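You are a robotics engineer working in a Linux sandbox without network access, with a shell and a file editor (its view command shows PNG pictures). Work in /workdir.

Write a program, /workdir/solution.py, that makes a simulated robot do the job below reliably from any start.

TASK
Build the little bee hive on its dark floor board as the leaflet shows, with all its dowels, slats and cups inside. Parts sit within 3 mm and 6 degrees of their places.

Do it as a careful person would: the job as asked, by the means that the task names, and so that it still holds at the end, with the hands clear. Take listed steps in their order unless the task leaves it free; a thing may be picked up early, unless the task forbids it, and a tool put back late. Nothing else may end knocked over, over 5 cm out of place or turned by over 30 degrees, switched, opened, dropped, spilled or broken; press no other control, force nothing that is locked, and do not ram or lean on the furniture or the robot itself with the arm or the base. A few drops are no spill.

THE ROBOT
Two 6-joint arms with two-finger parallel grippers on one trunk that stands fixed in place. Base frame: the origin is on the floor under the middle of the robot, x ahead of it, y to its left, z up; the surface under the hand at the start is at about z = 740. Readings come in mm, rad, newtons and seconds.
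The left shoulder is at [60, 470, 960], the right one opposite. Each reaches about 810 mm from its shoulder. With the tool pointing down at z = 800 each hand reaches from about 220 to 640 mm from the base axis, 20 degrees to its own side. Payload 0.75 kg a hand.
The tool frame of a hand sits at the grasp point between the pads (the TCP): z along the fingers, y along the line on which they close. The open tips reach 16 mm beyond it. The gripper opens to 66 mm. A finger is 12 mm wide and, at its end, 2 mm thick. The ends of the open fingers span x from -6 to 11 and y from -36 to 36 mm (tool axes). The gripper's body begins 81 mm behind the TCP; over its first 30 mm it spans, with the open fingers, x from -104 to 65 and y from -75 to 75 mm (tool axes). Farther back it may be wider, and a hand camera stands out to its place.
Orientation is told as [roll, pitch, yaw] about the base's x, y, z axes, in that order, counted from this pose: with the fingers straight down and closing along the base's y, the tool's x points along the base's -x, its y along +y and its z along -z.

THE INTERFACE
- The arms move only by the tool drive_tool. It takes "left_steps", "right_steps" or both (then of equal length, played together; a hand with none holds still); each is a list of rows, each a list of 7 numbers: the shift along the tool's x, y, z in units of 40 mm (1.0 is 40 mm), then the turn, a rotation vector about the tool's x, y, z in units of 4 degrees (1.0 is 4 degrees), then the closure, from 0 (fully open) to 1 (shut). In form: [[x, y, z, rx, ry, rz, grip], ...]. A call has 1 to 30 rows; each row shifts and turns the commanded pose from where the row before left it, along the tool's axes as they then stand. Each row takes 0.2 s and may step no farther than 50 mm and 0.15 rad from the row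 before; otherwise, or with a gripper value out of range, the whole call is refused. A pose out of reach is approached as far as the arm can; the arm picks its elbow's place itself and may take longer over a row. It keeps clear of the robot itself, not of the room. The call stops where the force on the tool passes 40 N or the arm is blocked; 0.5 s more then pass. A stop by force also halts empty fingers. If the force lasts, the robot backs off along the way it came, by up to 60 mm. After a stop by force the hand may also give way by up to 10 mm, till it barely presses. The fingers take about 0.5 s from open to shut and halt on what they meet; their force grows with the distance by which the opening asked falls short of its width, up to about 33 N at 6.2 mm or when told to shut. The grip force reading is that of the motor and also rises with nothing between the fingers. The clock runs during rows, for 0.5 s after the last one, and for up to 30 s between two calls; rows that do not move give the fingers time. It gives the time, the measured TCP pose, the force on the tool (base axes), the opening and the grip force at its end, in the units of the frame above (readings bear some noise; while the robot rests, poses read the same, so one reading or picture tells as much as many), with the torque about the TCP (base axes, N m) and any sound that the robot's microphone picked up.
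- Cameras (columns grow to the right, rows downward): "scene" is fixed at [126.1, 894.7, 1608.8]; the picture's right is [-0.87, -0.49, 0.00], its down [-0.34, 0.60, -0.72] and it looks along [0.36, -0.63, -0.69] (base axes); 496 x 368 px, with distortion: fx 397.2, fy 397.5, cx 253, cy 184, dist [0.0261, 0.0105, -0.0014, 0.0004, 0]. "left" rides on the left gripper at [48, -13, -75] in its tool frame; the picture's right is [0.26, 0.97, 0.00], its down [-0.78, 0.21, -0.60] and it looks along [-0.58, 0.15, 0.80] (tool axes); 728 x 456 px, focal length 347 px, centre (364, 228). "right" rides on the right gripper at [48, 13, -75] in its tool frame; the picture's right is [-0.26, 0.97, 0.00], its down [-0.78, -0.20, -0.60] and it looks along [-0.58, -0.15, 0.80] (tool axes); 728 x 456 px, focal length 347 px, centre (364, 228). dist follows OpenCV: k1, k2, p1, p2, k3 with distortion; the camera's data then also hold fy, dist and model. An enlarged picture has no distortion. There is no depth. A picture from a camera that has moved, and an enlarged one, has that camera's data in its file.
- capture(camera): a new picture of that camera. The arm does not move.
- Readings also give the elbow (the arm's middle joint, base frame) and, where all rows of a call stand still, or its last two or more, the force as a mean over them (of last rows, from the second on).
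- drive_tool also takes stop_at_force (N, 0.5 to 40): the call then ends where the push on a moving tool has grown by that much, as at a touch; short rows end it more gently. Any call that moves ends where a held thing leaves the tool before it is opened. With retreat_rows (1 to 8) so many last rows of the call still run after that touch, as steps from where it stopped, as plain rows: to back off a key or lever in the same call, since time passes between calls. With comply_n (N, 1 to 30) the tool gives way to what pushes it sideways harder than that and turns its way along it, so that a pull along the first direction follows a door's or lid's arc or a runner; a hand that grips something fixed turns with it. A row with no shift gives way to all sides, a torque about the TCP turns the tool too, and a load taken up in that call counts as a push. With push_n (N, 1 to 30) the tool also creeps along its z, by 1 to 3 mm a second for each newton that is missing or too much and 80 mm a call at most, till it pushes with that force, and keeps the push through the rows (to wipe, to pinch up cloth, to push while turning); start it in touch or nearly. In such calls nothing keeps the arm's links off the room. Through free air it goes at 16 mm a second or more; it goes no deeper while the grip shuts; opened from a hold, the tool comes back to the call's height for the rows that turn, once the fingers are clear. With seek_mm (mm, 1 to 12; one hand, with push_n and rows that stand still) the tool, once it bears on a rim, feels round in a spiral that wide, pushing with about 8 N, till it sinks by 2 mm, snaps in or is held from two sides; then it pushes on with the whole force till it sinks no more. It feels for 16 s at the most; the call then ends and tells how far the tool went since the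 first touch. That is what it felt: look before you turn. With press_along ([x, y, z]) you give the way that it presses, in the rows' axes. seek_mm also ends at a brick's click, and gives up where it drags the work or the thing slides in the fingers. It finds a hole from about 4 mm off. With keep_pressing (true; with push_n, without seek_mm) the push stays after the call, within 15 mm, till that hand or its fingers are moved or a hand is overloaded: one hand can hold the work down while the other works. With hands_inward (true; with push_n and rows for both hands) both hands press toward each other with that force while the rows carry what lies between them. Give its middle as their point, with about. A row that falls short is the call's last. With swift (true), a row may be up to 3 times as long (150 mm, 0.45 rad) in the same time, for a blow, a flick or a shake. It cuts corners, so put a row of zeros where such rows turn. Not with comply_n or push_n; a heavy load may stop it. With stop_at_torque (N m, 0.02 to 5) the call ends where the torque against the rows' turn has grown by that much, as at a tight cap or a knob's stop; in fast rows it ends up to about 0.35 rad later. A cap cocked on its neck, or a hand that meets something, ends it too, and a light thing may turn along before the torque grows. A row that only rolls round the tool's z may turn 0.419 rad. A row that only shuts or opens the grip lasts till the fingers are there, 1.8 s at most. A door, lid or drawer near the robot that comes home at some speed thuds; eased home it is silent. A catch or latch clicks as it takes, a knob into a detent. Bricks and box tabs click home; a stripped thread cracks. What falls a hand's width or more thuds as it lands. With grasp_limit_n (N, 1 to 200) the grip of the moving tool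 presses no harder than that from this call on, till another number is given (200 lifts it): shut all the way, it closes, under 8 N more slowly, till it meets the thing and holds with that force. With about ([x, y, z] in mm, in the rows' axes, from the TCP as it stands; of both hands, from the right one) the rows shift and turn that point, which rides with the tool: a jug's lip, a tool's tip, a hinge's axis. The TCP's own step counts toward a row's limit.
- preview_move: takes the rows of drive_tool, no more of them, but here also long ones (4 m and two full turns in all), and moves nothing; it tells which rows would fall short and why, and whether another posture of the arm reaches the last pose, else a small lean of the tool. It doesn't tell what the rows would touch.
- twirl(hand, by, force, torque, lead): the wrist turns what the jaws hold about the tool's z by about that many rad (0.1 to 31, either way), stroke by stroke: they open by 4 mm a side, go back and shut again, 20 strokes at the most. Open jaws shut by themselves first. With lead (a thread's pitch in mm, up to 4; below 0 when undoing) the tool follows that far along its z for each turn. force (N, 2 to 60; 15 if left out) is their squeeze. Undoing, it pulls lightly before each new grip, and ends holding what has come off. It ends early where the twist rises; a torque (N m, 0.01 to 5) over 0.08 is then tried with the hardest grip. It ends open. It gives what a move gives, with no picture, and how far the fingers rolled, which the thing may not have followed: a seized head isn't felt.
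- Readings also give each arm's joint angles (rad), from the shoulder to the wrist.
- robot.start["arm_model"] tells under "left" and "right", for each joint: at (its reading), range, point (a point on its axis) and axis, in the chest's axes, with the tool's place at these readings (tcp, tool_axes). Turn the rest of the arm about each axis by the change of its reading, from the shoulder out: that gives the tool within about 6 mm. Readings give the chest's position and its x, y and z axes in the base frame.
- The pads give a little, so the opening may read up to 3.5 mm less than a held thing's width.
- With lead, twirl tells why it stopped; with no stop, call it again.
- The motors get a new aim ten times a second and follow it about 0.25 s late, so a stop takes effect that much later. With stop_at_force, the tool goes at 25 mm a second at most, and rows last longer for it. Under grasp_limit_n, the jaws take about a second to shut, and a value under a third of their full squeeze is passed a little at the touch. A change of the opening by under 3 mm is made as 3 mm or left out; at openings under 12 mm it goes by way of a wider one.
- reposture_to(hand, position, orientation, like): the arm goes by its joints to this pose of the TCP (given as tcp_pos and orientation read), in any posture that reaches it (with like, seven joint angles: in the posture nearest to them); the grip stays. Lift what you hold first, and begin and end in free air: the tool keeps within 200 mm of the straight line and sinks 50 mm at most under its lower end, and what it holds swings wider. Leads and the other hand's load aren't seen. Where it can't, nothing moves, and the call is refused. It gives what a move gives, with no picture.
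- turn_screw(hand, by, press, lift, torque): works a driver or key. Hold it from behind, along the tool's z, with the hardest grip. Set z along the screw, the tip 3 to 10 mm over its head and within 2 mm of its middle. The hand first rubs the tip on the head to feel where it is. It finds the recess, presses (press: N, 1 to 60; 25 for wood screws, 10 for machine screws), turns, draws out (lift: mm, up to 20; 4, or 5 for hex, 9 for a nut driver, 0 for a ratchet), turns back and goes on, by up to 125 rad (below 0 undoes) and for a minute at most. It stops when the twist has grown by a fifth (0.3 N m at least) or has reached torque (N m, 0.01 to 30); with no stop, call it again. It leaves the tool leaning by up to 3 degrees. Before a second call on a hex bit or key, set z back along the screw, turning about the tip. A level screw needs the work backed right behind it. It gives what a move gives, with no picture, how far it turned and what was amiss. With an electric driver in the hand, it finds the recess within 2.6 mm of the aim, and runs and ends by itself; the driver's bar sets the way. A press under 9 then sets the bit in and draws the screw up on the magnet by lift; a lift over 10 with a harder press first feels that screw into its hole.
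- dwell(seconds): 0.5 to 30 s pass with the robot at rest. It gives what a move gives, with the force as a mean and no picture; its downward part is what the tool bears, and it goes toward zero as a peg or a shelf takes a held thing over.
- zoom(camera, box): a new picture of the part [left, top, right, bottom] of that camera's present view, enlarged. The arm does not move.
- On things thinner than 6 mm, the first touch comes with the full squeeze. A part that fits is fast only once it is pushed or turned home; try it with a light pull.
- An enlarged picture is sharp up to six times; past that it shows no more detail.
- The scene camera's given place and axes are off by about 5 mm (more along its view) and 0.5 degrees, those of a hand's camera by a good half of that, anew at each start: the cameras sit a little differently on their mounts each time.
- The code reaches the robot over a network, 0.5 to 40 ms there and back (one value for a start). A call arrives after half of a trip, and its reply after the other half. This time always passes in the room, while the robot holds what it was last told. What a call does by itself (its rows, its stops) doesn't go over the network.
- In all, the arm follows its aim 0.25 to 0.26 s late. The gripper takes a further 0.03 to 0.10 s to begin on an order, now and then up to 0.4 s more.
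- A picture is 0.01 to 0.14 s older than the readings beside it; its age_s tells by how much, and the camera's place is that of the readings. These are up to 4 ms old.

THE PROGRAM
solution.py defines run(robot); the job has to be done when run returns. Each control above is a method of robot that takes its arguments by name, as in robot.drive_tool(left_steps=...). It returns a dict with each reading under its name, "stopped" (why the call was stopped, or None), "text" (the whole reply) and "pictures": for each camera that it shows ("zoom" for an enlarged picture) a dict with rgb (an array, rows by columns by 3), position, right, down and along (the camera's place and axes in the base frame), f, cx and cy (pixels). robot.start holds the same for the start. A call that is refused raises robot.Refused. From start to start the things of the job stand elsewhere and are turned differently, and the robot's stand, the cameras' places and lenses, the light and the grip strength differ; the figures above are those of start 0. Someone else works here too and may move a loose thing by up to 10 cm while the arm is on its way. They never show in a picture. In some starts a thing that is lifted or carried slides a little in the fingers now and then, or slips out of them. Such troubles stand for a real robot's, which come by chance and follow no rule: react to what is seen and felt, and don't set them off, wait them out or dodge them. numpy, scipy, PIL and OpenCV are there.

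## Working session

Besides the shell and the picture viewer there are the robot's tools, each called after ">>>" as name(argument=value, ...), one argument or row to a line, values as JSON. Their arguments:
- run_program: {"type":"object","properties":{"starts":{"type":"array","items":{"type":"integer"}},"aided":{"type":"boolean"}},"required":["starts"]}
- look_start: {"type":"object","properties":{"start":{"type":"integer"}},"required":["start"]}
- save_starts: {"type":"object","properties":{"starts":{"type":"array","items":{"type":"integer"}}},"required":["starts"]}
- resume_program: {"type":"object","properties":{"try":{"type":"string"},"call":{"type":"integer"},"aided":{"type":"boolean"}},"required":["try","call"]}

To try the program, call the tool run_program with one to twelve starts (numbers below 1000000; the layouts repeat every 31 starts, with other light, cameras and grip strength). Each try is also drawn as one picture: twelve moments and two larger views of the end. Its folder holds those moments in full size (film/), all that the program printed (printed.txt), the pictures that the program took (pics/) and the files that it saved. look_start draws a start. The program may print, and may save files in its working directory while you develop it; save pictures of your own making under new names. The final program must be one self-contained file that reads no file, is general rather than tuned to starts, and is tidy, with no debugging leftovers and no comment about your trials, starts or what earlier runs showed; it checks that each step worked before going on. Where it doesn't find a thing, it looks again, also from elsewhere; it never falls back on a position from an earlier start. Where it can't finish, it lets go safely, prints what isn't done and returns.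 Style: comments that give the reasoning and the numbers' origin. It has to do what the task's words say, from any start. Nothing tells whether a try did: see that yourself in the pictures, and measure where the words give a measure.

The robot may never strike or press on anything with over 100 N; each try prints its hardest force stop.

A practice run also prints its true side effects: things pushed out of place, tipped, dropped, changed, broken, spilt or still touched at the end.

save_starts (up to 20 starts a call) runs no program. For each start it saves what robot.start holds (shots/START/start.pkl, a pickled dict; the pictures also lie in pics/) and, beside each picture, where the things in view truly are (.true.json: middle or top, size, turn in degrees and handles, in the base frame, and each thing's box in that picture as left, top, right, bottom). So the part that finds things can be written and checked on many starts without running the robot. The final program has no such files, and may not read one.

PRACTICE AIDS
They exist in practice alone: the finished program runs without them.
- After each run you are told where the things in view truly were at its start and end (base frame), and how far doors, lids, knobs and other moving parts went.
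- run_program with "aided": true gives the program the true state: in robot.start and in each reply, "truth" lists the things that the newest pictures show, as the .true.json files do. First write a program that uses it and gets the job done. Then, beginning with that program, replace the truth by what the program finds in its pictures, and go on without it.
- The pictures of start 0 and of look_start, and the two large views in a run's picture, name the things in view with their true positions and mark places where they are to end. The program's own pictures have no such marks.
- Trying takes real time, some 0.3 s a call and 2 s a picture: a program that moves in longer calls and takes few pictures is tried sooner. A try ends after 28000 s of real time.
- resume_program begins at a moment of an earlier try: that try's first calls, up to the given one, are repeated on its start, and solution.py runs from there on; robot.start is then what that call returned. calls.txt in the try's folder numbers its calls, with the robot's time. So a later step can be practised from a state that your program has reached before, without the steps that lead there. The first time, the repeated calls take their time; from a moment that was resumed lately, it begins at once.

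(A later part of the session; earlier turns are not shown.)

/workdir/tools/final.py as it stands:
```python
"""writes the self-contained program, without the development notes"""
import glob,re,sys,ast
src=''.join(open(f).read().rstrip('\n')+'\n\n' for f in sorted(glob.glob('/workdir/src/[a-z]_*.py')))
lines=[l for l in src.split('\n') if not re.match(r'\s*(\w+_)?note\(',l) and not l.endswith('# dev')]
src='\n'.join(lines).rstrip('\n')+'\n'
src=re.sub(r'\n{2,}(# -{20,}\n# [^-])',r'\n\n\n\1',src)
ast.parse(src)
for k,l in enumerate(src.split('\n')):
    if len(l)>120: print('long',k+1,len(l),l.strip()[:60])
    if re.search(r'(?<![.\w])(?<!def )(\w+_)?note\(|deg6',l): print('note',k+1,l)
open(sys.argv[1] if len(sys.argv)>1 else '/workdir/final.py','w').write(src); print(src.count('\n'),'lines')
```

View /workdir/runs/040_start127/film.png

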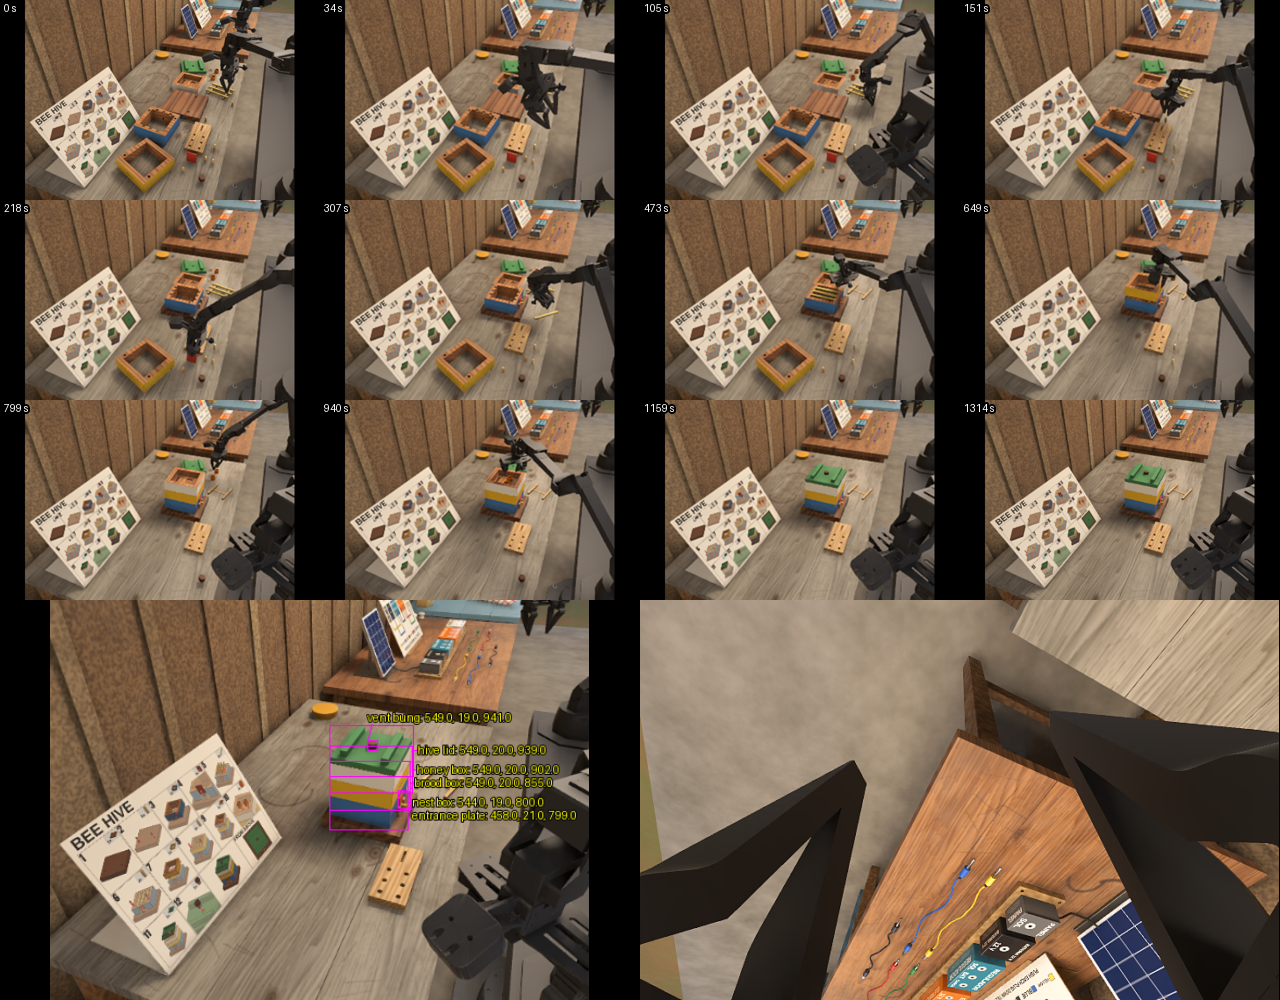

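```bash
cd /workdir && python3 tools/final.py && sed -n 1,490p final.py
```

```text
2311 lines
"""Builds the little bee hive in the order of its leaflet.

The arms are soft and their readings are some degrees off, so everything is done by sight.  Every
picture is matched with the edges of the known parts; that corrects one joint estimate of the
arms' errors, the cameras' mounts and the parts' places.  A planner picks the hand and the grasp
for each part, and hands it on by way of the table where one grasp can't do both ends.

Units are mm, rad and N.  A pose is a 4 x 4 matrix, in the base frame unless said otherwise.
"""
import contextlib
import itertools
import time

import cv2
import numpy as np
from scipy.optimize import linprog
from scipy.spatial import ConvexHull
from scipy.spatial.transform import Rotation

cv2.setNumThreads(1)
inv, norm, rad = np.linalg.inv, np.linalg.norm, np.radians

TABLE = 740.0                       # height of the table, from the task
UP = np.array([0.0, 0.0, 1.0])
GRAVITY = -9.81 * UP
SIDE = {"left": -1, "right": 1}     # the left arm is the mirror image of the right one


class Trouble(Exception):
    """A step didn't work; the text says how."""


class Impasse(Trouble):
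    """Trouble that another try won't mend."""


# ---------------------------------------------------------------------------------------------
# Poses.  A twist is six numbers: a shift and a rotation vector.
# ---------------------------------------------------------------------------------------------

def rot(axis, angle):
    """Rotation about the x, y or z axis (0, 1, 2); the angle may be an array."""
    angle = np.asarray(angle, float)
    i, j = (axis + 1) % 3, (axis + 2) % 3
    R = np.zeros(angle.shape + (3, 3))
    R[..., axis, axis] = 1
    R[..., i, i] = R[..., j, j] = np.cos(angle)
    R[..., j, i] = np.sin(angle)
    R[..., i, j] = -R[..., j, i]
    return R


def pose(R=np.eye(3), p=(0, 0, 0)):
    R, p = np.asarray(R, float), np.asarray(p, float)
    T = np.zeros(np.broadcast_shapes(R.shape[:-2], p.shape[:-1]) + (4, 4))
    T[..., :3, :3], T[..., :3, 3], T[..., 3, 3] = R, p, 1
    return T


def shift(x=0.0, y=0.0, z=0.0):
    return pose(p=np.stack(np.broadcast_arrays(x, y, z), -1))


def turn(axis, angle):
    return pose(rot(axis, angle))


def upright(x, y, z, yaw=0.0):
    return shift(x, y, z) @ turn(2, yaw)


def yaw_of(T):
    return np.arctan2(T[..., 1, 0] - T[..., 0, 1], T[..., 0, 0] + T[..., 1, 1])


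def on_table(T):
    return upright(*T[:2, 3], TABLE, yaw_of(T))


def lean_of(T):
    return np.arccos(np.clip(T[..., 2, 2], -1, 1))


def apply(T, points):
    return np.asarray(points, float) @ np.swapaxes(T[..., :3, :3], -1, -2) + (
        T[:3, 3] if T.ndim == 2 else T[..., None, :3, 3])


def twist(x):
    x = np.asarray(x, float)
    return pose(cv2.Rodrigues(x[3:].copy())[0], x[:3])


def between(A, B):
    """The shift and the rotation vector, in base axes, that take pose A to pose B."""
    return np.r_[B[:3, 3] - A[:3, 3], Rotation.from_matrix(B[:3, :3] @ A[:3, :3].T).as_rotvec()]


def untwist(T):
    return between(np.eye(4), T)


def moved(T, x):
    """T shifted, and turned about its own origin, by the twist x in base axes."""
    return pose(twist(x)[:3, :3] @ T[:3, :3], T[:3, 3] + x[:3])


def adjoint(T):
    """Takes a small twist in the frame T to the same motion in the frame that T is given in."""
    R = T[:3, :3]
    return np.block([[R, np.cross(T[:3, 3], R, axis=0)], [np.zeros((3, 3)), R]])


def spread(shift_mm, turn_deg):
    """Six standard deviations; each argument is one number or one for each of x, y, z."""
    return np.r_[np.broadcast_to(shift_mm, 3), rad(np.broadcast_to(turn_deg, 3))].astype(float)


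# ---------------------------------------------------------------------------------------------
# What is known: a tree of frames whose errors share one covariance (a Kalman filter)
# ---------------------------------------------------------------------------------------------

class Belief:
    def __init__(self):
        self.frames, self.P = [], np.zeros((0, 0))

    def add(self, frame, sigma):
        n = len(self.P)
        self.frames.append(frame)
        self.P = np.pad(self.P, (0, 6))
        self.P[n:, n:] = np.diag(sigma ** 2)
        return slice(n, n + 6)

    def save(self):
        return self.P.copy(), [(frame, frame.parent, frame.local) for frame in self.frames]

    def restore(self, saved):
        self.P, self.frames = saved[0].copy(), [entry[0] for entry in saved[1]]
        for frame, parent, local in saved[1]:
            frame.parent, frame.local = parent, local

    def correct(self, step, gained):
        for frame in self.frames:
            frame.local = frame.stepped(step)
        self.P = self.P - gained
        self.P = (self.P + self.P.T) / 2

    def jacobian(self, frame, reference, about):
        """How the errors move the frame against the reference, as a twist in the frame about."""
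        J = frame.jacobian() - (reference.jacobian() if reference else 0)
        return adjoint(inv(about)) @ J

    def loosen(self, frame, sigma, about=None):
        """Allows that the frame has moved by so much (in the frame about, else its own)."""
        L = np.diag(sigma) if about is None else adjoint(inv(frame.T) @ about) * sigma
        self.P[frame.index, frame.index] += L @ L.T

    def fade(self, frame, keep, sigma):
        """Keeps only a share of what is known of a frame that is sigma off its parent."""
        frame.local = twist(keep * untwist(frame.local))
        self.P[frame.index] *= keep
        self.P[:, frame.index] *= keep
        self.loosen(frame, sigma * np.sqrt(1 - keep ** 2))

    def attach(self, frame, parent):
        """From now on the frame rides with this parent (None: the room)."""
        T = frame.T
        J = self.jacobian(frame, parent, T)
        self.P[frame.index] = J @ self.P
        self.P[:, frame.index] = self.P @ J.T
        frame.parent, frame.local = parent, inv(parent.T) @ T if parent else T

    def put(self, frame, parent, local, sigma):
        """Forgets where the frame was and takes it to be at local on the parent."""
        self.fade(frame, 0, sigma)
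        frame.parent, frame.local = parent, local


class Frame:
    """A pose on its parent; its error is a twist in its own axes."""

    def __init__(self, belief, parent, local, sigma):
        self.belief, self.parent, self.local = belief, parent, local
        self.index = belief.add(self, sigma)

    @property
    def T(self):
        return self.pose()

    def stepped(self, step):
        return self.local if step is None else self.local @ twist(step[self.index])

    def on_parent(self, step):
        return self.stepped(step)

    def pose(self, step=None):
        """The pose, if the errors of all frames were as in step."""
        return self.parent.pose(step) @ self.on_parent(step) if self.parent else self.on_parent(step)

    def own_jacobian(self):
        return adjoint(self.T)

    def jacobian(self):
        J = self.parent.jacobian() if self.parent else np.zeros((6, len(self.belief.P)))
        J[:, self.index] = self.own_jacobian()
        return J


# ---------------------------------------------------------------------------------------------
# The parts.  Each part's frame is as it sits in the finished hive: the origin is under its
# middle, x points to the back, z up.  Sizes were measured in enlarged pictures.
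# ---------------------------------------------------------------------------------------------

# Colours as log(red / green), log(blue / green) and log brightness, each less that of the grey
# table: the mean and the spread that they show in pictures.
PAINTS = dict(
    wood=((0.26, -0.30, 0.0), (0.07, 0.06, 0.35)), dark=((0.28, -0.20, -0.18), (0.06, 0.07, 0.35)),
    pale=((0.12, -0.24, 0.15), (0.06, 0.07, 0.35)), bamboo=((0.0, -0.37, 0.2), (0.08, 0.12, 0.35)),
    blue=((-0.5, 0.47, -0.4), (0.2, 0.17, 0.6)), yellow=((0.15, -1.05, -0.25), (0.1, 0.35, 0.6)),
    white=((-0.02, 0.04, 0.1), (0.06, 0.06, 0.4)), green=((-0.57, -0.34, -0.25), (0.15, 0.15, 0.6)),
    red=((0.9, -0.11, -0.55), (0.22, 0.15, 0.6)), orange=((0.5, -0.9, -0.55), (0.15, 0.33, 0.7)),
    brown=((0.33, -0.11, -0.5), (0.07, 0.07, 0.35)), paper=((-0.02, 0.04, 0.45), (0.06, 0.06, 0.2)))


def grid(x0, x1, y0, y1, z0, z1, pitch):
    """Points that fill a block, a face or a line, at most pitch apart."""
    axes = [np.linspace(a, b, int(np.ceil(abs(b - a) / pitch)) + 1) for a, b in ((x0, x1), (y0, y1), (z0, z1))]
    return np.stack(np.meshgrid(*axes), -1).reshape(-1, 3)


def square(x, y, z, pitch):
    """Points on the level outline of a rectangle that reaches x and y from the middle."""
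    return np.vstack([grid(*sides, z, z, pitch) for k in (-1, 1)
                      for sides in ((-x, x, k * y, k * y), (k * x, k * x, -y, y))])


def ring(r, z, count):
    a = np.arange(count) * 2 * np.pi / count
    return np.c_[r * np.cos(a), r * np.sin(a), z + 0 * a]


class Shape:
    """A part's sharp edges (as points 1 mm apart), its colours and its bulk (blocks and barrels)."""

    def __init__(self):
        self.points, self.tangents = np.zeros((0, 3)), np.zeros((0, 3))
        self.marks = np.zeros(0, bool)      # edges that tell the part's front, or where it ends
        self.small = np.zeros(0, bool)      # holes, notches and the like
        self.blocks, self.barrels = np.zeros((0, 2, 3)), []
        self.pieces = []                    # the corners of each block and barrel
        self.cloud = np.zeros((0, 3))       # points all over the underside, and the top corners
        self.stances = [np.eye(4)]          # the ways in which it can rest on the level 0
        self.skin = []                      # paint, points, their normal or None, weight
        self.clarity = 1.0                  # how much of its edges shows, against the other parts'

    @property
    def big(self):
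        return len(self.points) > 800

    @property
    def middle(self):
        return (self.cloud.min(0) + self.cloud.max(0)) / 2

    @property
    def topples(self):
        return len(self.stances) > 1

    def may_lie(self, axis, *angles):
        """It may also lie turned by these angles (degrees) about its x or y."""
        outline = np.vstack([self.cloud, self.points])
        for T in turn(axis, rad(angles)):
            self.stances.append(shift(*-apply(T, self.middle)[:2], -apply(T, outline)[:, 2].min()) @ T)

    def paint(self, name, points, normal=None, weight=1.0):
        """Points of this colour; with a weight below 0, points beside the part that aren't."""
        self.skin.append((name, points, normal, weight))
        return self

    def add(self, points, tangents, mark):
        self.points = np.vstack([self.points, points])
        self.tangents = np.vstack([self.tangents, np.broadcast_to(tangents, points.shape)])
        self.marks = np.r_[self.marks, np.full(len(points), mark)]
        self.small = np.r_[self.small, np.full(len(points), len(points) < 50)]
        return self

    def line(self, a, b, mark=False):
        a, b = np.array(a, float), np.array(b, float)
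        length = norm(b - a)
        along = np.arange(1.0, length - 0.9)            # corners are rounded: leave them out
        return self.add(a + along[:, None] * (b - a) / length, (b - a) / length, mark)

    def outline(self, corners, mark=False):
        for a, b in zip(corners, corners[1:] + corners[:1]):
            self.line(a, b, mark)
        return self

    def rect(self, x0, x1, y0, y1, z, mark=False):
        return self.outline([(x0, y0, z), (x1, y0, z), (x1, y1, z), (x0, y1, z)], mark)

    def circle(self, centre, r, mark=False, axis=2):
        out = np.roll(ring(1, 0, max(int(2 * np.pi * r), 48)), axis - 2, axis=1)
        return self.add(centre + r * out, np.cross(np.eye(3)[axis], out), mark)

    def wires(self, x0, x1, y0, y1, z0, z1, mark=False):
        for x, y in itertools.product((x0, x1), (y0, y1)):
            self.line((x, y, z0), (x, y, z1), mark)
        return self.rect(x0, x1, y0, y1, z0, mark).rect(x0, x1, y0, y1, z1, mark)

    def bulk(self, x0, x1, y0, y1, z0, z1):
        self.blocks = np.concatenate([self.blocks, [np.sort([(x0, y0, z0), (x1, y1, z1)], 0)]])
        self.pieces.append(grid(x0, x1, y0, y1, z0, z1, 1000))
        self.cloud = np.vstack([self.cloud, grid(x0, x1, y0, y1, z0, z0, 12), self.pieces[-1][1::2]])
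        return self

    def block(self, *sides, mark=False):
        return self.bulk(*sides).wires(*sides, mark=mark)

    def barrel(self, r, z0, z1):
        self.barrels.append((r, z0, z1))
        self.pieces.append(np.vstack([ring(r, z0, 12), ring(r, z1, 12)]))
        self.cloud = np.vstack([self.cloud, ring(r, z0, 8), ring(r, z1, 8)])
        return self

    def edges(self, eye):
        """Points and tangents of all edges, with the outlines of round things as seen from eye."""
        points, tangents = [self.points], [self.tangents]
        for r, z0, z1 in self.barrels:
            z = np.arange(z0 + 0.5, z1, 0.7)
            half = np.arccos(min(r / max(norm(eye[:2]), 1e-6), 1))
            for a in np.arctan2(eye[1], eye[0]) + np.array([-half, half]):
                points.append(np.c_[r * np.cos(a) + 0 * z, r * np.sin(a) + 0 * z, z])
                tangents.append(np.tile(UP, (len(z), 1)))
        extra = (0, sum(map(len, points[1:])))
        return (np.vstack(points), np.vstack(tangents), np.pad(self.marks, extra),
                np.pad(self.small, extra, constant_values=True))

    def hides(self, points, eye, slack=0.35):
        """Which points have this shape between them and the eye (all in the shape's frame)."""
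        ray = eye - points
        ray[np.abs(ray) < 1e-9] = 1e-9
        hidden = np.zeros(len(points), bool)
        if len(self.blocks):
            sides = self.blocks + np.array([slack, -slack])[:, None]
            t = (sides[:, :, None] - points) / ray
            enter, leave = t.min(1).max(-1), t.max(1).min(-1)
            hidden |= (np.maximum(enter, 0) < np.minimum(leave, 1)).any(0)
        for r, z0, z1 in self.barrels:
            t = np.clip((np.array([[z0 + slack], [z1 - slack]]) - points[:, 2]) / ray[:, 2], 0, 1)
            nearest = -(points[:, :2] * ray[:, :2]).sum(1) / (ray[:, :2] ** 2).sum(1)
            nearest = np.clip(nearest, t.min(0), t.max(0))
            hidden |= (t[0] != t[1]) & (norm(points[:, :2] + nearest[:, None] * ray[:, :2], axis=1) < r - slack)
        return hidden


FLOOR_H, NEST_H, BROOD_H, HONEY_H = 30.0, 60.0, 50.0, 45.0
HOLES, HOLE_R = [(-45, 70), (-45, -70)], 5.4        # for the dowels, alike on all three levels
NOTCHES = (36, 0, -36)                              # for the slats, in the nest box
CUP_SEATS, HONEY_FLOOR = [(-12, 27), (-12, -27)], 12.0
LID_PLUG, LID_TOP = 6.0, 22.0


def box_shape(height, colour, notches=()):
    """A frame, 160 mm square, of 20 mm walls."""
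    s = Shape().wires(-80, 80, -80, 80, 0, height)
    s.paint("wood", square(73, 73, height, 18)).paint("wood", square(88, 88, height, 22), weight=-0.6)
    for k in (-1, 1):
        s.bulk(60 * k, 80 * k, -80, 80, 0, height).bulk(-80, 80, 60 * k, 80 * k, 0, height)
        s.paint(colour, grid(80 * k, 80 * k, -66, 66, 12, height - 12, 40), (k, 0, 0), 0.5)
        s.paint(colour, grid(-66, 66, 80 * k, 80 * k, 12, height - 12, 40), (0, k, 0), 0.5)
    wall = [(60, 60)]
    for y in notches:
        wall += [(60, y + 6.5), (70.7, y + 6.5), (70.7, y - 6.5), (60, y - 6.5)]
    wall.append((60, -60))
    return s.outline([(k * x, k * y, height) for k in (1, -1) for x, y in wall])


def make_shapes():
    floor = Shape().block(-110, 95, -100, 100, 0, FLOOR_H)
    nest = box_shape(NEST_H, "blue", NOTCHES).rect(-60, 60, -60, 60, 0).circle((-80, 0, 21.6), 4.5, True, axis=0)
    brood = box_shape(BROOD_H, "yellow").rect(-60, 60, -60, 60, 0)
    for shape, top in ((floor, FLOOR_H), (nest, NEST_H), (brood, BROOD_H)):
        for x, y in HOLES:
            shape.circle((x, y, top), HOLE_R, mark=True)
    honey = box_shape(HONEY_H, "white").bulk(-60, 60, -60, 60, 0, HONEY_FLOOR)
    honey.rect(42.5, 52, -45, 45, HONEY_FLOOR, mark=True)
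    for x, y in CUP_SEATS:
        honey.circle((x, y, HONEY_FLOOR), 15, mark=True)
    lid = Shape().block(-80, 80, -80, 80, LID_PLUG, LID_TOP).bulk(-60, 60, -60, 60, 0, LID_PLUG)
    lid.circle((0, 0, LID_TOP), 7.5)
    tray = Shape().block(-40, 40, -90, 90, 0, 18).rect(-2.7, 2.7, -74.5, -34.5, 18, mark=True)
    rest = Shape()
    for k in (-1, 1):
        nest.block(-90, -86, k * 13.7, k * 26.3, 0, 30, mark=True).bulk(-86, -80, k * 20.5, k * 26.3, 0, 30)
        lid.block(k * 41.5, k * 58.5, -69.5, 69.5, LID_TOP, 39, mark=True)
        rest.block(k * 40, k * 50, -60, 60, 0, 12)
        for y in (-0.5, 35, 70.5):
            tray.circle((k * 20, y, 18), HOLE_R, mark=True)
    plate = Shape().block(-2.5, 2.5, -20, 20, 0, 50).bulk(-17.5, -2.5, -4, 4, 14, 22)
    plate.circle((-17.5, 0, 18), 5, mark=True, axis=0).circle((-2.5, 0, 18), 5, mark=True, axis=0)
    dowel = Shape().barrel(5, 3, 27).circle((0, 0, 30), 3.3).circle((0, 0, 0), 3.3)
    cup = Shape().barrel(14, 0, 26).circle((0, 0, 0), 14).circle((0, 0, 26), 14).circle((0, 0, 26), 12)
    bung = Shape().barrel(7, 0, 14).barrel(12, 15, 26).circle((0, 0, 0), 7)
    bung.circle((0, 0, 15), 11.8).circle((0, 0, 27), 11.3)
    dowel.may_lie(1, 90)
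    cup.may_lie(1, 90, 180)
    bung.may_lie(1, 90, 72, 180)            # the odd angles: propped on the bung's stem or the plate's tube
    plate.may_lie(1, 90, -41, -119)
    plate.may_lie(0, 90, -90)
    lid.clarity = bung.clarity = 0.85       # both are dark, with rounded edges
    slat = Shape().block(-70, 70, -6, 6, 0, 8)
    slat.marks, rest.marks = np.abs(slat.points[:, 0]) == 70, np.abs(rest.points[:, 1]) == 60
    leaflet = Shape().outline([(0, -212.5, 0), (0, 212.5, 0), (142, 212.5, 265), (142, -212.5, 265)])
    for x in range(0, 142, 8):
        leaflet.bulk(x, 200, -212, 212, x * 1.87, (x + 8) * 1.87)
    for colour, sides in (("green", (14, 32, -160, -122)), ("paper", (3, 3, -205, 205)),
                          ("paper", (136, 136, -205, 40)), ("paper", (10, 130, 208, 208))):
        leaflet.paint(colour, grid(*sides, 0, 0, 14) @ [[1, 0, 1.87], [0, 1, 0], [0, 0, 0]], (-0.88, 0, 0.47))
    for shape, colour, inside, beside in (
            (floor, "dark", grid(-102, 87, -92, 92, 30, 30, 32), square(112, 110, 15, 28) - [7.5, 0, 0]),
            (lid, "green", grid(-72, 72, -72, 72, 22, 22, 25), square(92, 92, 14, 24)),
            (tray, "pale", grid(-33, 33, -83, 83, 18, 18, 24), square(50, 100, 9, 20)),
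            (slat, "bamboo", grid(-65, 65, 0, 0, 7, 7, 10), square(80, 15, 4, 20)),
            (plate, "red", grid(0, 0, -15, 15, 6, 44, 10), square(0, 27, 25, 54)),
            (cup, "orange", np.vstack([ring(10, 10, 6), ring(10, 22, 6)]), ring(28, 13, 8)),
            (bung, "brown", np.vstack([ring(7, 18, 6), ring(7, 26, 6)]), ring(22, 20, 8)),
            (dowel, "pale", grid(0, 0, 0, 0, 5, 27, 4), ring(12, 20, 8))):
        shape.paint(colour, inside).paint(colour, beside, weight=-0.7)
    return dict(floor=floor, nest=nest, brood=brood, honey=honey, lid=lid, plate=plate, dowel=dowel, cup=cup,
                bung=bung, slat=slat, tray=tray, rest=rest, leaflet=leaflet)


SHAPES = make_shapes()


class Part(Frame):
    def __init__(self, belief, kind, parent, local, sigma):
        super().__init__(belief, parent, local, sigma)
        self.kind, self.shape = kind, SHAPES.get(kind)
        self.built = kind == "floor"    # belongs to the hive
        self.lost = False               # isn't where it is believed to be

    @property
    def toppled(self):
        return self.shape.topples and lean_of(self.T) > 0.4

    @property
    def centre(self):
        """A frame in its middle, with the base's axes."""
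        return pose(p=apply(self.T, self.shape.middle))


def pieces_of(parts):
    return [apply(T, piece) for part in parts for T in [part.T] for piece in part.shape.pieces]


class Relief:
    """How high things stand, as a map with a pixel to the mm.  The hand always comes from above,
    so where it clears this map it also clears all on its way down."""

    CORNER, SIZE = np.array([0, -900]), np.array([1150, 1950])
    STAND = grid(0, 186, -900, 1050, TABLE, 843, 2000)      # the robot's own, as preview_move tells of it

    def __init__(self, pieces):
        self.pieces, self.maps = sorted([self.STAND, *pieces], key=lambda piece: piece[:, 2].max()), {}

    def height(self, points, margin=0):
        """The highest top within margin mm of each point."""
        if margin not in self.maps:
            image = self.maps[margin] = np.full(self.SIZE[::-1], TABLE, np.float32)
            for piece in self.pieces:
                hull = cv2.convexHull(np.round(piece[:, :2] - self.CORNER).astype(np.int32))
                cv2.fillConvexPoly(image, hull, piece[:, 2].max())
                cv2.polylines(image, [hull], True, piece[:, 2].max(), max(2 * margin, 1))
        ij = np.clip(points[..., :2] - self.CORNER + 0.5, 0, self.SIZE - 1).astype(np.int32)
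        return self.maps[margin][ij[..., 1], ij[..., 0]]

    def headroom(self, T, cloud, margin):
        """For each pose, how far the cloud is above all that lies within margin mm of it."""
        room = [(points[..., 2] - self.height(points, margin)).min(-1)
                for k in range(0, len(T), 500) for points in [apply(T[k:k + 500], cloud)]]
        return np.concatenate(room or [[]])

    def settle(self, T, shape):
        """Where a part comes to rest if it falls at T: on the plane that holds its middle lowest."""
        heights = self.height(apply(on_table(T), shape.cloud), 1) - shape.cloud[:, 2]
        plane = np.c_[np.ones(len(heights)), shape.cloud[:, :2]]
        z, dx, dy = linprog([1, 0, 0], -plane, -heights, bounds=[(TABLE, None), (-0.5, 0.5), (-0.5, 0.5)]).x
        return upright(*T[:2, 3], z, yaw_of(T)) @ twist([0, 0, 0, np.arctan(dy), -np.arctan(dx), 0])
```

```bash
cd /workdir && sed -n 490,960p final.py
```

```text
# ---------------------------------------------------------------------------------------------
# Seeing: the edges of the parts' shapes are fitted to the edges in pictures
# ---------------------------------------------------------------------------------------------

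class View:
    """A picture without distortion.  Points are given in its camera's axes: right, down, along."""

    def __init__(self, picture, arm):
        self.rgb, self.f, self.arm, self.camera, self.q = picture["rgb"], picture["f"], arm, arm.camera, arm.q
        self.centre = np.array([picture["cx"], picture["cy"]]) - 0.5
        self.size = np.array(self.rgb.shape[1::-1])
        self.smooth = cv2.GaussianBlur(self.rgb.astype(np.float32), (0, 0), 0.8)
        self.robot = np.zeros(self.rgb.shape[:2], np.uint8)     # where the robot is in the way

    @property
    def T(self):
        """Where the camera was."""
        return self.arm.tool_at(self.q) @ self.camera.local

    def project(self, points):
        depth = np.maximum(points[..., 2], 1e-3)
        return points[..., :2] * (self.f / depth)[..., None] + self.centre, depth

    def onto(self, uv, z):
        """Where the rays through pixels meet the level z, in the base frame."""
        T, xy = self.T, (np.asarray(uv, float) - self.centre) / self.f
        ray = np.concatenate([xy, np.ones(xy.shape[:-1] + (1,))], -1) @ T[:3, :3].T
        return T[:3, 3] + ray * ((z - T[2, 3]) / np.minimum(ray[..., 2], -1e-3))[..., None]

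    def free(self, uv, border=3):
        """Which pixels lie in the picture and not behind the robot."""
        inside = ((uv > border) & (uv < self.size - 1 - border)).all(-1)
        ij = np.clip(uv, 0, self.size - 1).astype(int)
        return inside & (self.robot[ij[..., 1], ij[..., 0]] == 0)

    def colours(self, uv):
        flat = uv.reshape(-1, uv.shape[-2], 2).astype(np.float32)
        found = cv2.remap(self.smooth, flat, None, cv2.INTER_LINEAR, borderMode=cv2.BORDER_REPLICATE)
        return found.reshape(uv.shape[:-1] + (3,))

    def paint_robot(self, points, margin):
        """Marks the convex hull of these points, grown by so many pixels, as robot."""
        uv, depth = self.project(points)
        uv = uv[depth > 5]
        if len(uv) > 2:
            hull = cv2.convexHull(np.clip(uv, -2e4, 2e4).astype(np.int32))
            cv2.fillConvexPoly(self.robot, hull, 1)
            cv2.polylines(self.robot, [hull], True, 1, int(np.clip(2 * margin, 1, 200)))


def contrast(a, b):
    """How much two colours differ, and how bright they are.  A change of hue counts more than one
    of brightness alone, which wood grain and shadows make too."""
    mean = (a + b) / 2 + 20
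    step = b - a
    size2 = (mean * mean).sum(-1)
    bright2 = (step * mean).sum(-1) ** 2 / size2
    return np.sqrt(bright2 + 6 * np.maximum((step * step).sum(-1) - bright2, 0)), np.sqrt(size2)


class Edges:
    """The points of a part's edges that a view should show, some pixels apart.

    poses tells where this part and those that may hide it are, in the camera's axes.
    """

    def __init__(self, view, part, poses, step):
        self.view, self.part, T = view, part, poses[part]
        local, tangent, marks, small = part.shape.edges(inv(T)[:3, 3])
        points, tangent = apply(T, local), tangent @ T[:3, :3].T
        uv, depth = view.project(points)
        way = view.project(points + 0.1 * tangent)[0] - uv
        length = norm(way, axis=1) + 1e-9
        # Small features are sampled twice as closely as long edges.
        run = np.cumsum(np.minimum(10 * length * np.where(small, 2, 1) / step, 1))
        keep = (np.diff(np.floor(run), prepend=0) > 0) & view.free(uv) & (depth > 20)
        keep = np.flatnonzero(keep & (length > 0.015 * view.f / depth))     # not seen end on
        for other, T in poses.items():
            if len(keep):
                back = inv(T)
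                keep = keep[~other.shape.hides(apply(back, points[keep]), back[:3, 3])]
        self.local, self.uv, self.marks = local[keep], uv[keep], marks[keep]
        self.way = way[keep] / length[keep, None]
        self.normal = self.way[:, ::-1] * [1, -1]
        self.noise = np.hypot(0.6, 0.15 * view.f / depth[keep])     # blur, and 0.15 mm of rounding

    def search(self, reach):
        """Finds the four clearest steps of colour within reach pixels across each point."""
        offsets = np.arange(-reach - 4, reach + 5, dtype=float)
        across = self.uv[:, None] + offsets[:, None] * self.normal[:, None]
        profile = sum(self.view.colours(across + k * self.way[:, None]) for k in (-1.5, 0, 1.5)) / 3
        step, level = contrast(profile[:, :-2], profile[:, 2:])
        # A true edge is a sharp peak; grain and shadows are broad slopes.
        sharp = (step[:, 3:-3] - 0.7 * np.minimum(step[:, :-6], step[:, 6:])) / level[:, 3:-3]
        left, mid, right = step[:, 2:-4], step[:, 3:-3], step[:, 4:-2]
        peak = (mid >= left) & (mid > right) & self.view.free(across[:, 4:-4], 1)
        fine = offsets[4:-4] + 0.5 * (right - left) / np.maximum(2 * mid - left - right, 1e-6)
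        self.strength = sharp ** 2 / (sharp ** 2 + 0.05 ** 2) * (sharp > 0)
        clear = np.where(peak, self.strength + 0.3 * np.minimum(sharp, 1), 0)
        best = np.argsort(-clear, axis=1)[:, :4]
        self.clear = np.take_along_axis(clear, best, 1)
        self.found = np.where(self.clear > 0, np.take_along_axis(fine, best, 1), 0)

    def offset(self, T):
        """How far across its edge each point has moved if the part stands at T."""
        return ((self.view.project(apply(T, self.local))[0] - self.uv) * self.normal).sum(-1)

    def slope(self, T):
        """The change of the offsets for a twist of the part in its own axes."""
        uv, depth = self.view.project(apply(T, self.local))
        along = -((uv - self.view.centre) * self.normal).sum(1)
        per_mm = np.c_[self.normal * self.view.f, along] / depth[:, None] @ T[:3, :3]
        return np.c_[per_mm, np.cross(self.local, per_mm)]

    def hits(self):
        """For each point, from 0 to 1, how clearly an edge lies right there."""
        near = np.exp(-0.5 * (self.found / (1.6 * self.noise[:, None])) ** 2)
        return (np.minimum(self.clear, 1) * near).max(1)


class Fit:
    """Finds the errors of the belief that put the parts' edges on those in a view.

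    It works on z, the parts' twists against the camera in units of their joint uncertainty.
    The parts in others only hide things.  The belief changes only with accept().
    """

    SHAPE_DOUBT = spread(0.15, 0.1)     # what no picture gets beyond, however many edges it shows

    def __init__(self, view, parts, others=(), guesses=3000):
        self.view, self.parts, self.belief = view, list(parts), view.camera.belief
        self.others = [p for p in others if p not in self.parts]
        view.arm.suppose(view.q)
        A = np.vstack([self.belief.jacobian(p, view.camera, p.T) for p in self.parts])
        own = np.diag(np.tile(self.SHAPE_DOUBT ** 2, len(self.parts)))
        self.L = np.linalg.cholesky(A @ self.belief.P @ A.T + own)
        self.G, self.own = self.belief.P @ A.T @ inv(self.L).T, own @ inv(self.L).T
        self.z, self.H = np.zeros(len(A)), np.eye(len(A))
        self.look(14)
        if self.edges:
            wide = guesses and max(map(self.doubt, self.edges)) > 2.5
            if wide:
                self.guess(guesses)
            self.refine(0.4 if wide else 1.0)
            self.refine(0.15)
            self.look(6)
        for e in self.edges:
            e.search(3)

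    def poses(self, others=()):
        step = self.G @ self.z
        back = inv(self.view.camera.pose(step))
        poses = {p: back @ p.pose(step) for p in [*self.parts, *others]}
        for p, x in zip(self.parts, (self.own @ self.z).reshape(-1, 6)):
            poses[p] = poses[p] @ twist(x)
        return poses

    def look(self, step):
        self.seen = self.poses(self.others)
        self.edges = [e for e in (Edges(self.view, p, self.seen, step) for p in self.parts) if len(e.uv)]

    def jacobian(self, e, T):
        k = 6 * self.parts.index(e.part)
        return e.slope(T) @ self.L[k:k + 6]

    def doubt(self, e):
        """How many pixels the edges may be off before the fit."""
        return np.percentile(norm(self.jacobian(e, self.seen[e.part]), axis=1), 80)

    def refine(self, scale):
        self.look(6)
        widths = [np.clip(scale * self.doubt(e), 1.5, 12) for e in self.edges]
        for e, width in zip(self.edges, widths):
            e.search(int(2.5 * width + 1))
        for cooling in (1, 1, 0.7, 0.5, 0.35, 0.2, 0.1, 0):
            self.H, g, poses = np.eye(len(self.z)), -self.z, self.poses()
            for e, width in zip(self.edges, widths):
                miss = e.found - e.offset(poses[e.part])[:, None]
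                trust = e.clear * np.exp(-0.5 * (miss / np.hypot(cooling * width, 1.3 * e.noise)[:, None]) ** 2)
                trust /= trust.sum(1, keepdims=True) + 0.25
                J = self.jacobian(e, poses[e.part])
                worth = 0.25 / e.noise ** 2         # neighbouring points err alike: four count as one
                self.H += J.T @ (J * (worth * trust.sum(1))[:, None])
                g = g + J.T @ (worth * (trust * miss).sum(1))
            self.z = self.z + np.linalg.solve(self.H, g)

    def guess(self, count):
        """Starts from the best of many random poses, since edges may be mistaken for others."""
        reach = int(np.clip(3 * max(map(self.doubt, self.edges)), 6, 90))
        J = np.vstack([self.jacobian(e, self.seen[e.part]) for e in self.edges]).astype(np.float32)
        for e in self.edges:
            e.search(reach)
        strength = np.vstack([e.strength for e in self.edges]).astype(np.float32)
        rng, rows = np.random.default_rng(0), np.arange(len(J))
        z = rng.normal(0, 1.2, (count, len(self.z)))
        shown = np.linalg.svd(J, full_matrices=False)
        shown = shown[2][shown[1] > 0.5 * np.sqrt(len(J))]      # the ways that move edges by 0.5 px
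        for blur, jitter in ((reach / 12, 0.4), (reach / 20, 0.2), (reach / 40, 0.08), (0, 0)):
            blur, z = max(blur, 0.8), z @ shown.T @ shown
            soft = cv2.GaussianBlur(cv2.dilate(strength, np.ones((1, 1 + 2 * int(blur / 2)))), (0, 1), blur)
            soft -= soft.mean(1, keepdims=True)
            column = np.clip(z.astype(np.float32) @ J.T + reach + 0.5, 0, 2 * reach).astype(int)
            score = soft[rows, column].sum(1) - 0.0013 * len(J) * (z ** 2).sum(1)
            best = z[np.argsort(-score)[:count // 40]]
            z = np.repeat(best, 20, axis=0)
            z = np.vstack([best, z + rng.normal(0, jitter, z.shape)])
        self.z = best[0]

    def quality(self, part=None, marks=False):
        """The share of expected edge points that were found, and how many were expected."""
        hits = [e.hits()[e.marks | (not marks)] / e.part.shape.clarity for e in self.edges if part in (None, e.part)]
        hits = np.concatenate(hits or [[]])
        return hits.sum() / max(len(hits), 1), len(hits)

    def accept(self):
        self.belief.correct(self.G @ self.z, self.G @ (np.eye(len(self.z)) - inv(self.H)) @ self.G.T)


# ---------------------------------------------------------------------------------------------
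# Finding: colours tell roughly where a part is, and its edges must then bear that out
# ---------------------------------------------------------------------------------------------

def tint(rgb):
    red, green, blue = np.moveaxis(np.log(rgb + 3), -1, 0)
    return np.stack([red - green, blue - green, (red + green + blue) / 3], -1)


class Palette:
    """Tells how much places in a view look like a paint.  The known parts hide what is behind them."""

    def __init__(self, view, known, rng):
        self.view, self.back = view, inv(view.T)
        self.tops = np.zeros(view.robot.shape, np.uint16)       # the top of the known part in each pixel
        for piece in sorted(pieces_of(known), key=lambda piece: piece[:, 2].max()):
            uv, depth = view.project(apply(self.back, piece))
            if depth.min() > 20:
                cv2.fillConvexPoly(self.tops, cv2.convexHull(np.round(uv).astype(np.int32)), piece[:, 2].max() + 0.5)
        self.pixels = rng.uniform(0, view.size - 1, (20000, 2))
        self.pixels = self.pixels[view.free(self.pixels)]
        # The table is the commonest warm grey; measuring against it takes out the camera's cast.
        tints, self.table = tint(self.at(view.smooth, self.pixels)), np.array([0.13, -0.18, 0])
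        for width in (0.12, 0.06, 0.04):
            grey = norm((tints - self.table)[:, :2], axis=1) < width
            if grey.sum() > 50:
                self.table = np.r_[np.median(tints[grey, :2], 0), np.percentile(tints[grey, 2], 65)]

    def at(self, image, uv):
        ij = np.clip(uv + 0.5, 0, self.view.size - 1).astype(int)
        return image[ij[..., 1], ij[..., 0]]

    def likeness(self, paint, uv):
        mean, width = PAINTS[paint]
        rgb = self.at(self.view.smooth, uv)
        width = width * (1 + 1.5 * (rgb[:, [0, 2, 2]] > 250))       # a clipped colour tells less
        miss2 = (((tint(rgb) - self.table - mean) / width) ** 2).sum(-1)
        return 1 / (1 + (miss2 / 5) ** 2)

    def guesses(self, shape, stances, allowed, count, rng):
        """The best of many poses that put a point of the part's main colour on a pixel of it."""
        paint, points = shape.skin[0][:2]
        uv = self.pixels[self.likeness(paint, self.pixels) > 0.5]
        uv = rng.permutation(np.repeat(uv, 12, axis=0))[:2500]
        T = turn(2, rng.uniform(0, 2 * np.pi, len(uv))) @ rng.choice(stances, len(uv))
        point = apply(T, rng.choice(points, len(uv))[:, None])[:, 0]
        T[:, :2, 3] += (self.view.onto(uv, point[:, 2]) - point)[:, :2]
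        T = T[allowed(T)]
        return T[np.argsort(-self.score(shape, T))[:count]]

    def score(self, shape, T):
        """Up to about 1 for poses at which the colours fit, and 0 for those out of view."""
        C, total = self.back @ T, 0
        for paint, local, normal, weight in shape.skin:
            points, height = apply(C, local), T[:, 2, :3] @ local.T + T[:, 2, 3:]
            uv, depth = self.view.project(points)
            shown = self.view.free(uv) & (depth > 50) & (depth < 900) & (height > self.at(self.tops, uv))
            if normal:
                shown &= (points * (C[:, None, :3, :3] @ normal)).sum(-1) < -0.15 * depth
            like = np.zeros(shown.shape)
            like[shown] = self.likeness(paint, uv[shown]) - (0.3 if weight > 0 else 0)
            total = total + weight / 0.7 * like.mean(1)
        return total


def candidates(shape, stances, palettes, allowed, count, rng):
    """Up to count poses, apart from one another, at which the colours fit best, with their scores."""
    def score(T):
        return np.where(allowed(T), sum(p.score(shape, T) for p in palettes), -1)

    T = np.concatenate([p.guesses(shape, stances, allowed, 100 + 400 // len(palettes), rng) for p in palettes])
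    size = np.ptp(np.vstack(shape.pieces)[:, :2], axis=0)
    scores, found = score(T), []
    while len(found) < count and len(T) and scores.max() > 0.15:
        best = T[np.argmax(scores)]
        for step in (1, 0.6, 0.3, 0.15):
            x, y, yaw = step * rng.normal(0, 1, (3, 40)) * np.r_[0.06 * size + 2.5, 0.12][:, None]
            level = upright(*apply(best, shape.middle), yaw_of(best))
            near = level @ upright(x, y, 0, yaw) @ inv(level) @ best
            near[0] = best
            tried = score(near)
            best = near[np.argmax(tried)]
        found.append((tried.max(), best))
        keep = (np.abs(apply(inv(level) @ T, [shape.middle])[:, 0, :2]) > 0.3 * size + 12).any(1)
        keep[np.argmax(scores)] = False
        T, scores = T[keep], scores[keep]
    return sorted(found, key=lambda entry: -entry[0])


# ---------------------------------------------------------------------------------------------
# The arms.  Link lengths and joint ranges are those of robot.start["arm_model"].
# ---------------------------------------------------------------------------------------------

UPPER_ARM, FOREARM, HAND = np.array([59.55, 0, 300]), 300.0, 199.7
DOWN = np.diag([-1.0, 1.0, -1.0])       # the tool's axes with the fingers straight down
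# Only one posture is used: elbow up and short of stretched (0.2), wrist bent down.
LOWEST = np.array([-2.2, -1.2, 0.36, -2.6, 0.25, -2.9])
HIGHEST = np.array([2.2, 1.215, 2.6, 2.6, 2.1, 2.9])
STOPS = np.array([[-3.05, -1.81, 0.2, -3.05, -1.83, -3.05], [3.05, 1.218, 3.1, 3.05, 2.19, 3.05]])


def shoulder(hand):
    return shift(60, -470 * SIDE[hand], 960)


def chain(hand, q):
    """The tool's pose on the shoulder, and each joint's axis and a point on it."""
    s, q = SIDE[hand], np.transpose(q)
    upper = rot(2, s * q[0]) @ rot(1, q[1])
    fore = upper @ rot(1, q[2])
    bent = fore @ rot(2, s * q[3]) @ rot(1, q[4])
    elbow = upper @ UPPER_ARM
    wrist = elbow + FOREARM * fore[..., 2]
    axes = [s * UP + 0 * elbow, upper[..., 1], fore[..., 1], s * fore[..., 2], bent[..., 1], s * bent[..., 2]]
    points = [0 * elbow, 0 * elbow, elbow, wrist, wrist, wrist]
    return pose(bent @ rot(2, s * q[5]), wrist + HAND * bent[..., 2]), np.array(axes), np.array(points)


def joint_jacobian(hand, q):
    """The tool's shift and turn, in base axes, for a turn of each joint."""
    T, axes, points = chain(hand, q)
    return np.c_[np.cross(axes, T[:3, 3] - points), axes].T


def solve(hand, T):
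    """The joint angles for tool poses on the shoulder; out of reach, the elbow is stretched."""
    s, upper, kink = SIDE[hand], norm(UPPER_ARM), np.arctan2(UPPER_ARM[0], UPPER_ARM[2])
    w = T[..., :3, 3] - HAND * T[..., :3, 2]
    waist = np.arctan2(w[..., 1], w[..., 0])
    bend = np.arccos(np.clip(((w * w).sum(-1) - upper ** 2 - FOREARM ** 2) / (2 * upper * FOREARM), -1, 0.997))
    lift = np.arctan2(norm(w[..., :2], axis=-1), w[..., 2]) - kink - np.arctan2(
        FOREARM * np.sin(bend), upper + FOREARM * np.cos(bend))
    M = np.swapaxes(rot(2, waist) @ rot(1, lift + bend + kink), -1, -2) @ T[..., :3, :3]
    return np.stack([s * waist, lift, bend + kink, s * np.arctan2(M[..., 1, 2], M[..., 0, 2]),
                     np.arccos(np.clip(M[..., 2, 2], -1, 1)), s * np.arctan2(M[..., 2, 1], -M[..., 2, 0])], -1)


def slack(q):
    """How far, in rad, the joints are from the nearest end of the range in use.  That range leaves out
    the corner with the arm both nearly stretched and nearly level, where it falls short of its aims."""
    return np.minimum(np.minimum(q - LOWEST, HIGHEST - q).min(-1), 0.9 + 0.5 * q[..., 2] - q[..., 1])


def pointing(heading, tilt):
    """The tool's axes with the fingers tilted from straight down toward the heading."""
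    return rot(2, heading) @ rot(1, -np.asarray(tilt)) @ DOWN


class Links(Frame):
    """The arm from the shoulder to the tool.  Its local is the joints' offsets from their readings."""

    def __init__(self, belief, base, hand):
        # Seen against the parts, the wrist's readings are off by some degrees, the others by under one.
        super().__init__(belief, base, np.zeros(6), rad([0.8, 0.5, 0.6, 3, 3.5, 3.5]))
        self.hand, self.q = hand, None

    def stepped(self, step):
        return self.local if step is None else self.local + step[self.index]

    def on_parent(self, step):
        return chain(self.hand, self.q + self.stepped(step))[0]

    def own_jacobian(self):
        _, axes, points = chain(self.hand, self.q + self.local)
        return adjoint(self.parent.T) @ np.c_[np.cross(points, axes), axes].T


# The gripper in its tool frame, measured in pictures of it; a finger's y counts from its face.
TIP_X, TIP_Z = 2.9, 16.0                # the middle of a fingertip's edge, which is 9.5 mm long
FINGER = [np.array([(-1.9, 0.2, 16), (7.6, 0.2, 16), (7.6, 2.9, 16), (-1.9, 2.9, 16), (18.5, 4, -36),
                    (18.5, 24, -36), (-20.5, 5, -36), (-20.5, 24, -36)]),
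          np.array([(x, y, z) for x, z in ((18, -36), (26, -42), (29.5, -50), (27, -58), (20, -75),
                                           (-20, -36), (-28, -54), (-24, -75)) for y in (4.5, 26)])]
BODY = [np.array(list(itertools.product(*sides)), float) for sides in (
    ((-32, 32), (-76, 76), (-108, -70)),        # the rail
    ((25, 68), (-28, 28), (-92, -66)),          # the camera
    ((-106, -25), (-28, 28), (-145, -95)),      # the housing opposite it
    ((-34, 34), (-34, 34), (-240, -100)))]      # the wrist
FULL_GAP = 66.0


def fingers(gap):
    return [(piece + [0, gap / 2, 0]) * [1, k, 1] for k in (-1, 1) for piece in FINGER]


def finger_edges(gap):
    s = Shape()
    for k in (-1, 1):
        y = gap / 2 + 0.2
        s.line((-1.9, k * y, 16), (7.6, k * y, 16))
        s.line((-1.9, k * y, 16), (-19.7, k * (y + 4.9), -34))
        s.line((7.6, k * (y + 2.9), 16), (13.9, k * (y + 15.2), -14))
    return s


class Lag:
    """By how much an arm's joints fall behind their aims, learnt as it moves (a Kalman filter).

    The unknowns, six of each: how far the commanded pose is from the one kept count of (a twist
    about the shoulder), the joints' softness (rad for each N m), their friction (rad), and a rest
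    that holds only near one posture.  The first values were fitted to readings of this kind of arm.
    """

    REST = rad([0.08, 0.1, 0.1, 0.05, 0.05, 0.05])
    SCATTER = spread(0.8, 0.11)         # every row that moves is aimed amiss by about this much
    DRIFT = spread(0.08, 0.008)         # and this much of it stays

    def __init__(self, hand):
        self.hand = hand
        self.x = rad([*[0] * 6, 0.16, 0.16, 0.15, 1, 0.8, 1, 0.27, 0.25, 0.33, 0.12, 0.07, 0.24, *[0] * 6])
        self.P = np.diag(rad([*[0] * 6, 0, 0.015, 0.025, 0.12, 0.15, 0, 0.07, 0.05, 0.08, 0.04, 0.04, 0.06,
                              *np.degrees(self.REST)]) ** 2)

    def forget_rest(self, keep):
        self.x[18:] *= keep
        self.P[18:] *= keep
        self.P[:, 18:] *= keep
        self.P[18:, 18:] += np.diag(self.REST ** 2 * (1 - keep ** 2))

    def stray(self, aim, sigma):
        """Allows that the commanded pose has strayed from aim by about sigma."""
        L = adjoint(pose(p=aim[:3, 3])) * sigma
        self.P[:6, :6] += L @ L.T

    def terms(self, q, way, load, at):
        """The lag for each unknown.  way is 1, -1 or 0 (at rest) for each joint; the load is a force
        in base axes that acts at a place in the tool frame."""
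        T, axes, points = chain(self.hand, q)
        forces = [(1, 0.8 * GRAVITY, 0.68 * points[2]), (2, 0.73 * GRAVITY, 0.38 * points[2] + 0.62 * points[3]),
                  (5, 0.77 * GRAVITY, apply(T, (-8, 0, -135))), (5, load, apply(T, at))]
        torque = sum((np.cross(point - points, force) * axes).sum(1) * (np.arange(6) <= last) / 1000
                     for last, force, point in forces)
        friction = 1 + np.abs(torque) * [0, 0.26, 0.09, 0.5, 0.7, 0]        # it grows with the load
        offset = np.linalg.solve(joint_jacobian(self.hand, q), adjoint(pose(p=-T[:3, 3])))
        return np.c_[offset, np.diag(torque), np.diag(-way * friction), np.eye(6)]

    def learn(self, aim, q, terms, miss, doubt):
        """Takes in by how much the joints missed q, and gives the commanded pose as it then seems.
        A miss far out of the usual, as when the hand has met something, counts only if it repeats."""
        J = joint_jacobian(self.hand, q)
        scatter = np.linalg.solve(J, np.diag(self.SCATTER))
        S = terms @ self.P @ terms.T + scatter @ scatter.T + np.diag(doubt ** 2)
        surprise = max(1, miss @ np.linalg.solve(S, miss) / 20)
        gain = self.P @ terms.T @ inv(S) / surprise ** 2
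        self.x, self.P = self.x + gain @ miss, self.P - gain @ terms @ self.P
        if surprise > 2:
            self.stray(aim, 0.3 * np.abs(J @ miss))
        aim, self.x[:6] = twist(self.x[:6]) @ aim, 0
        return aim


class Arm:
```

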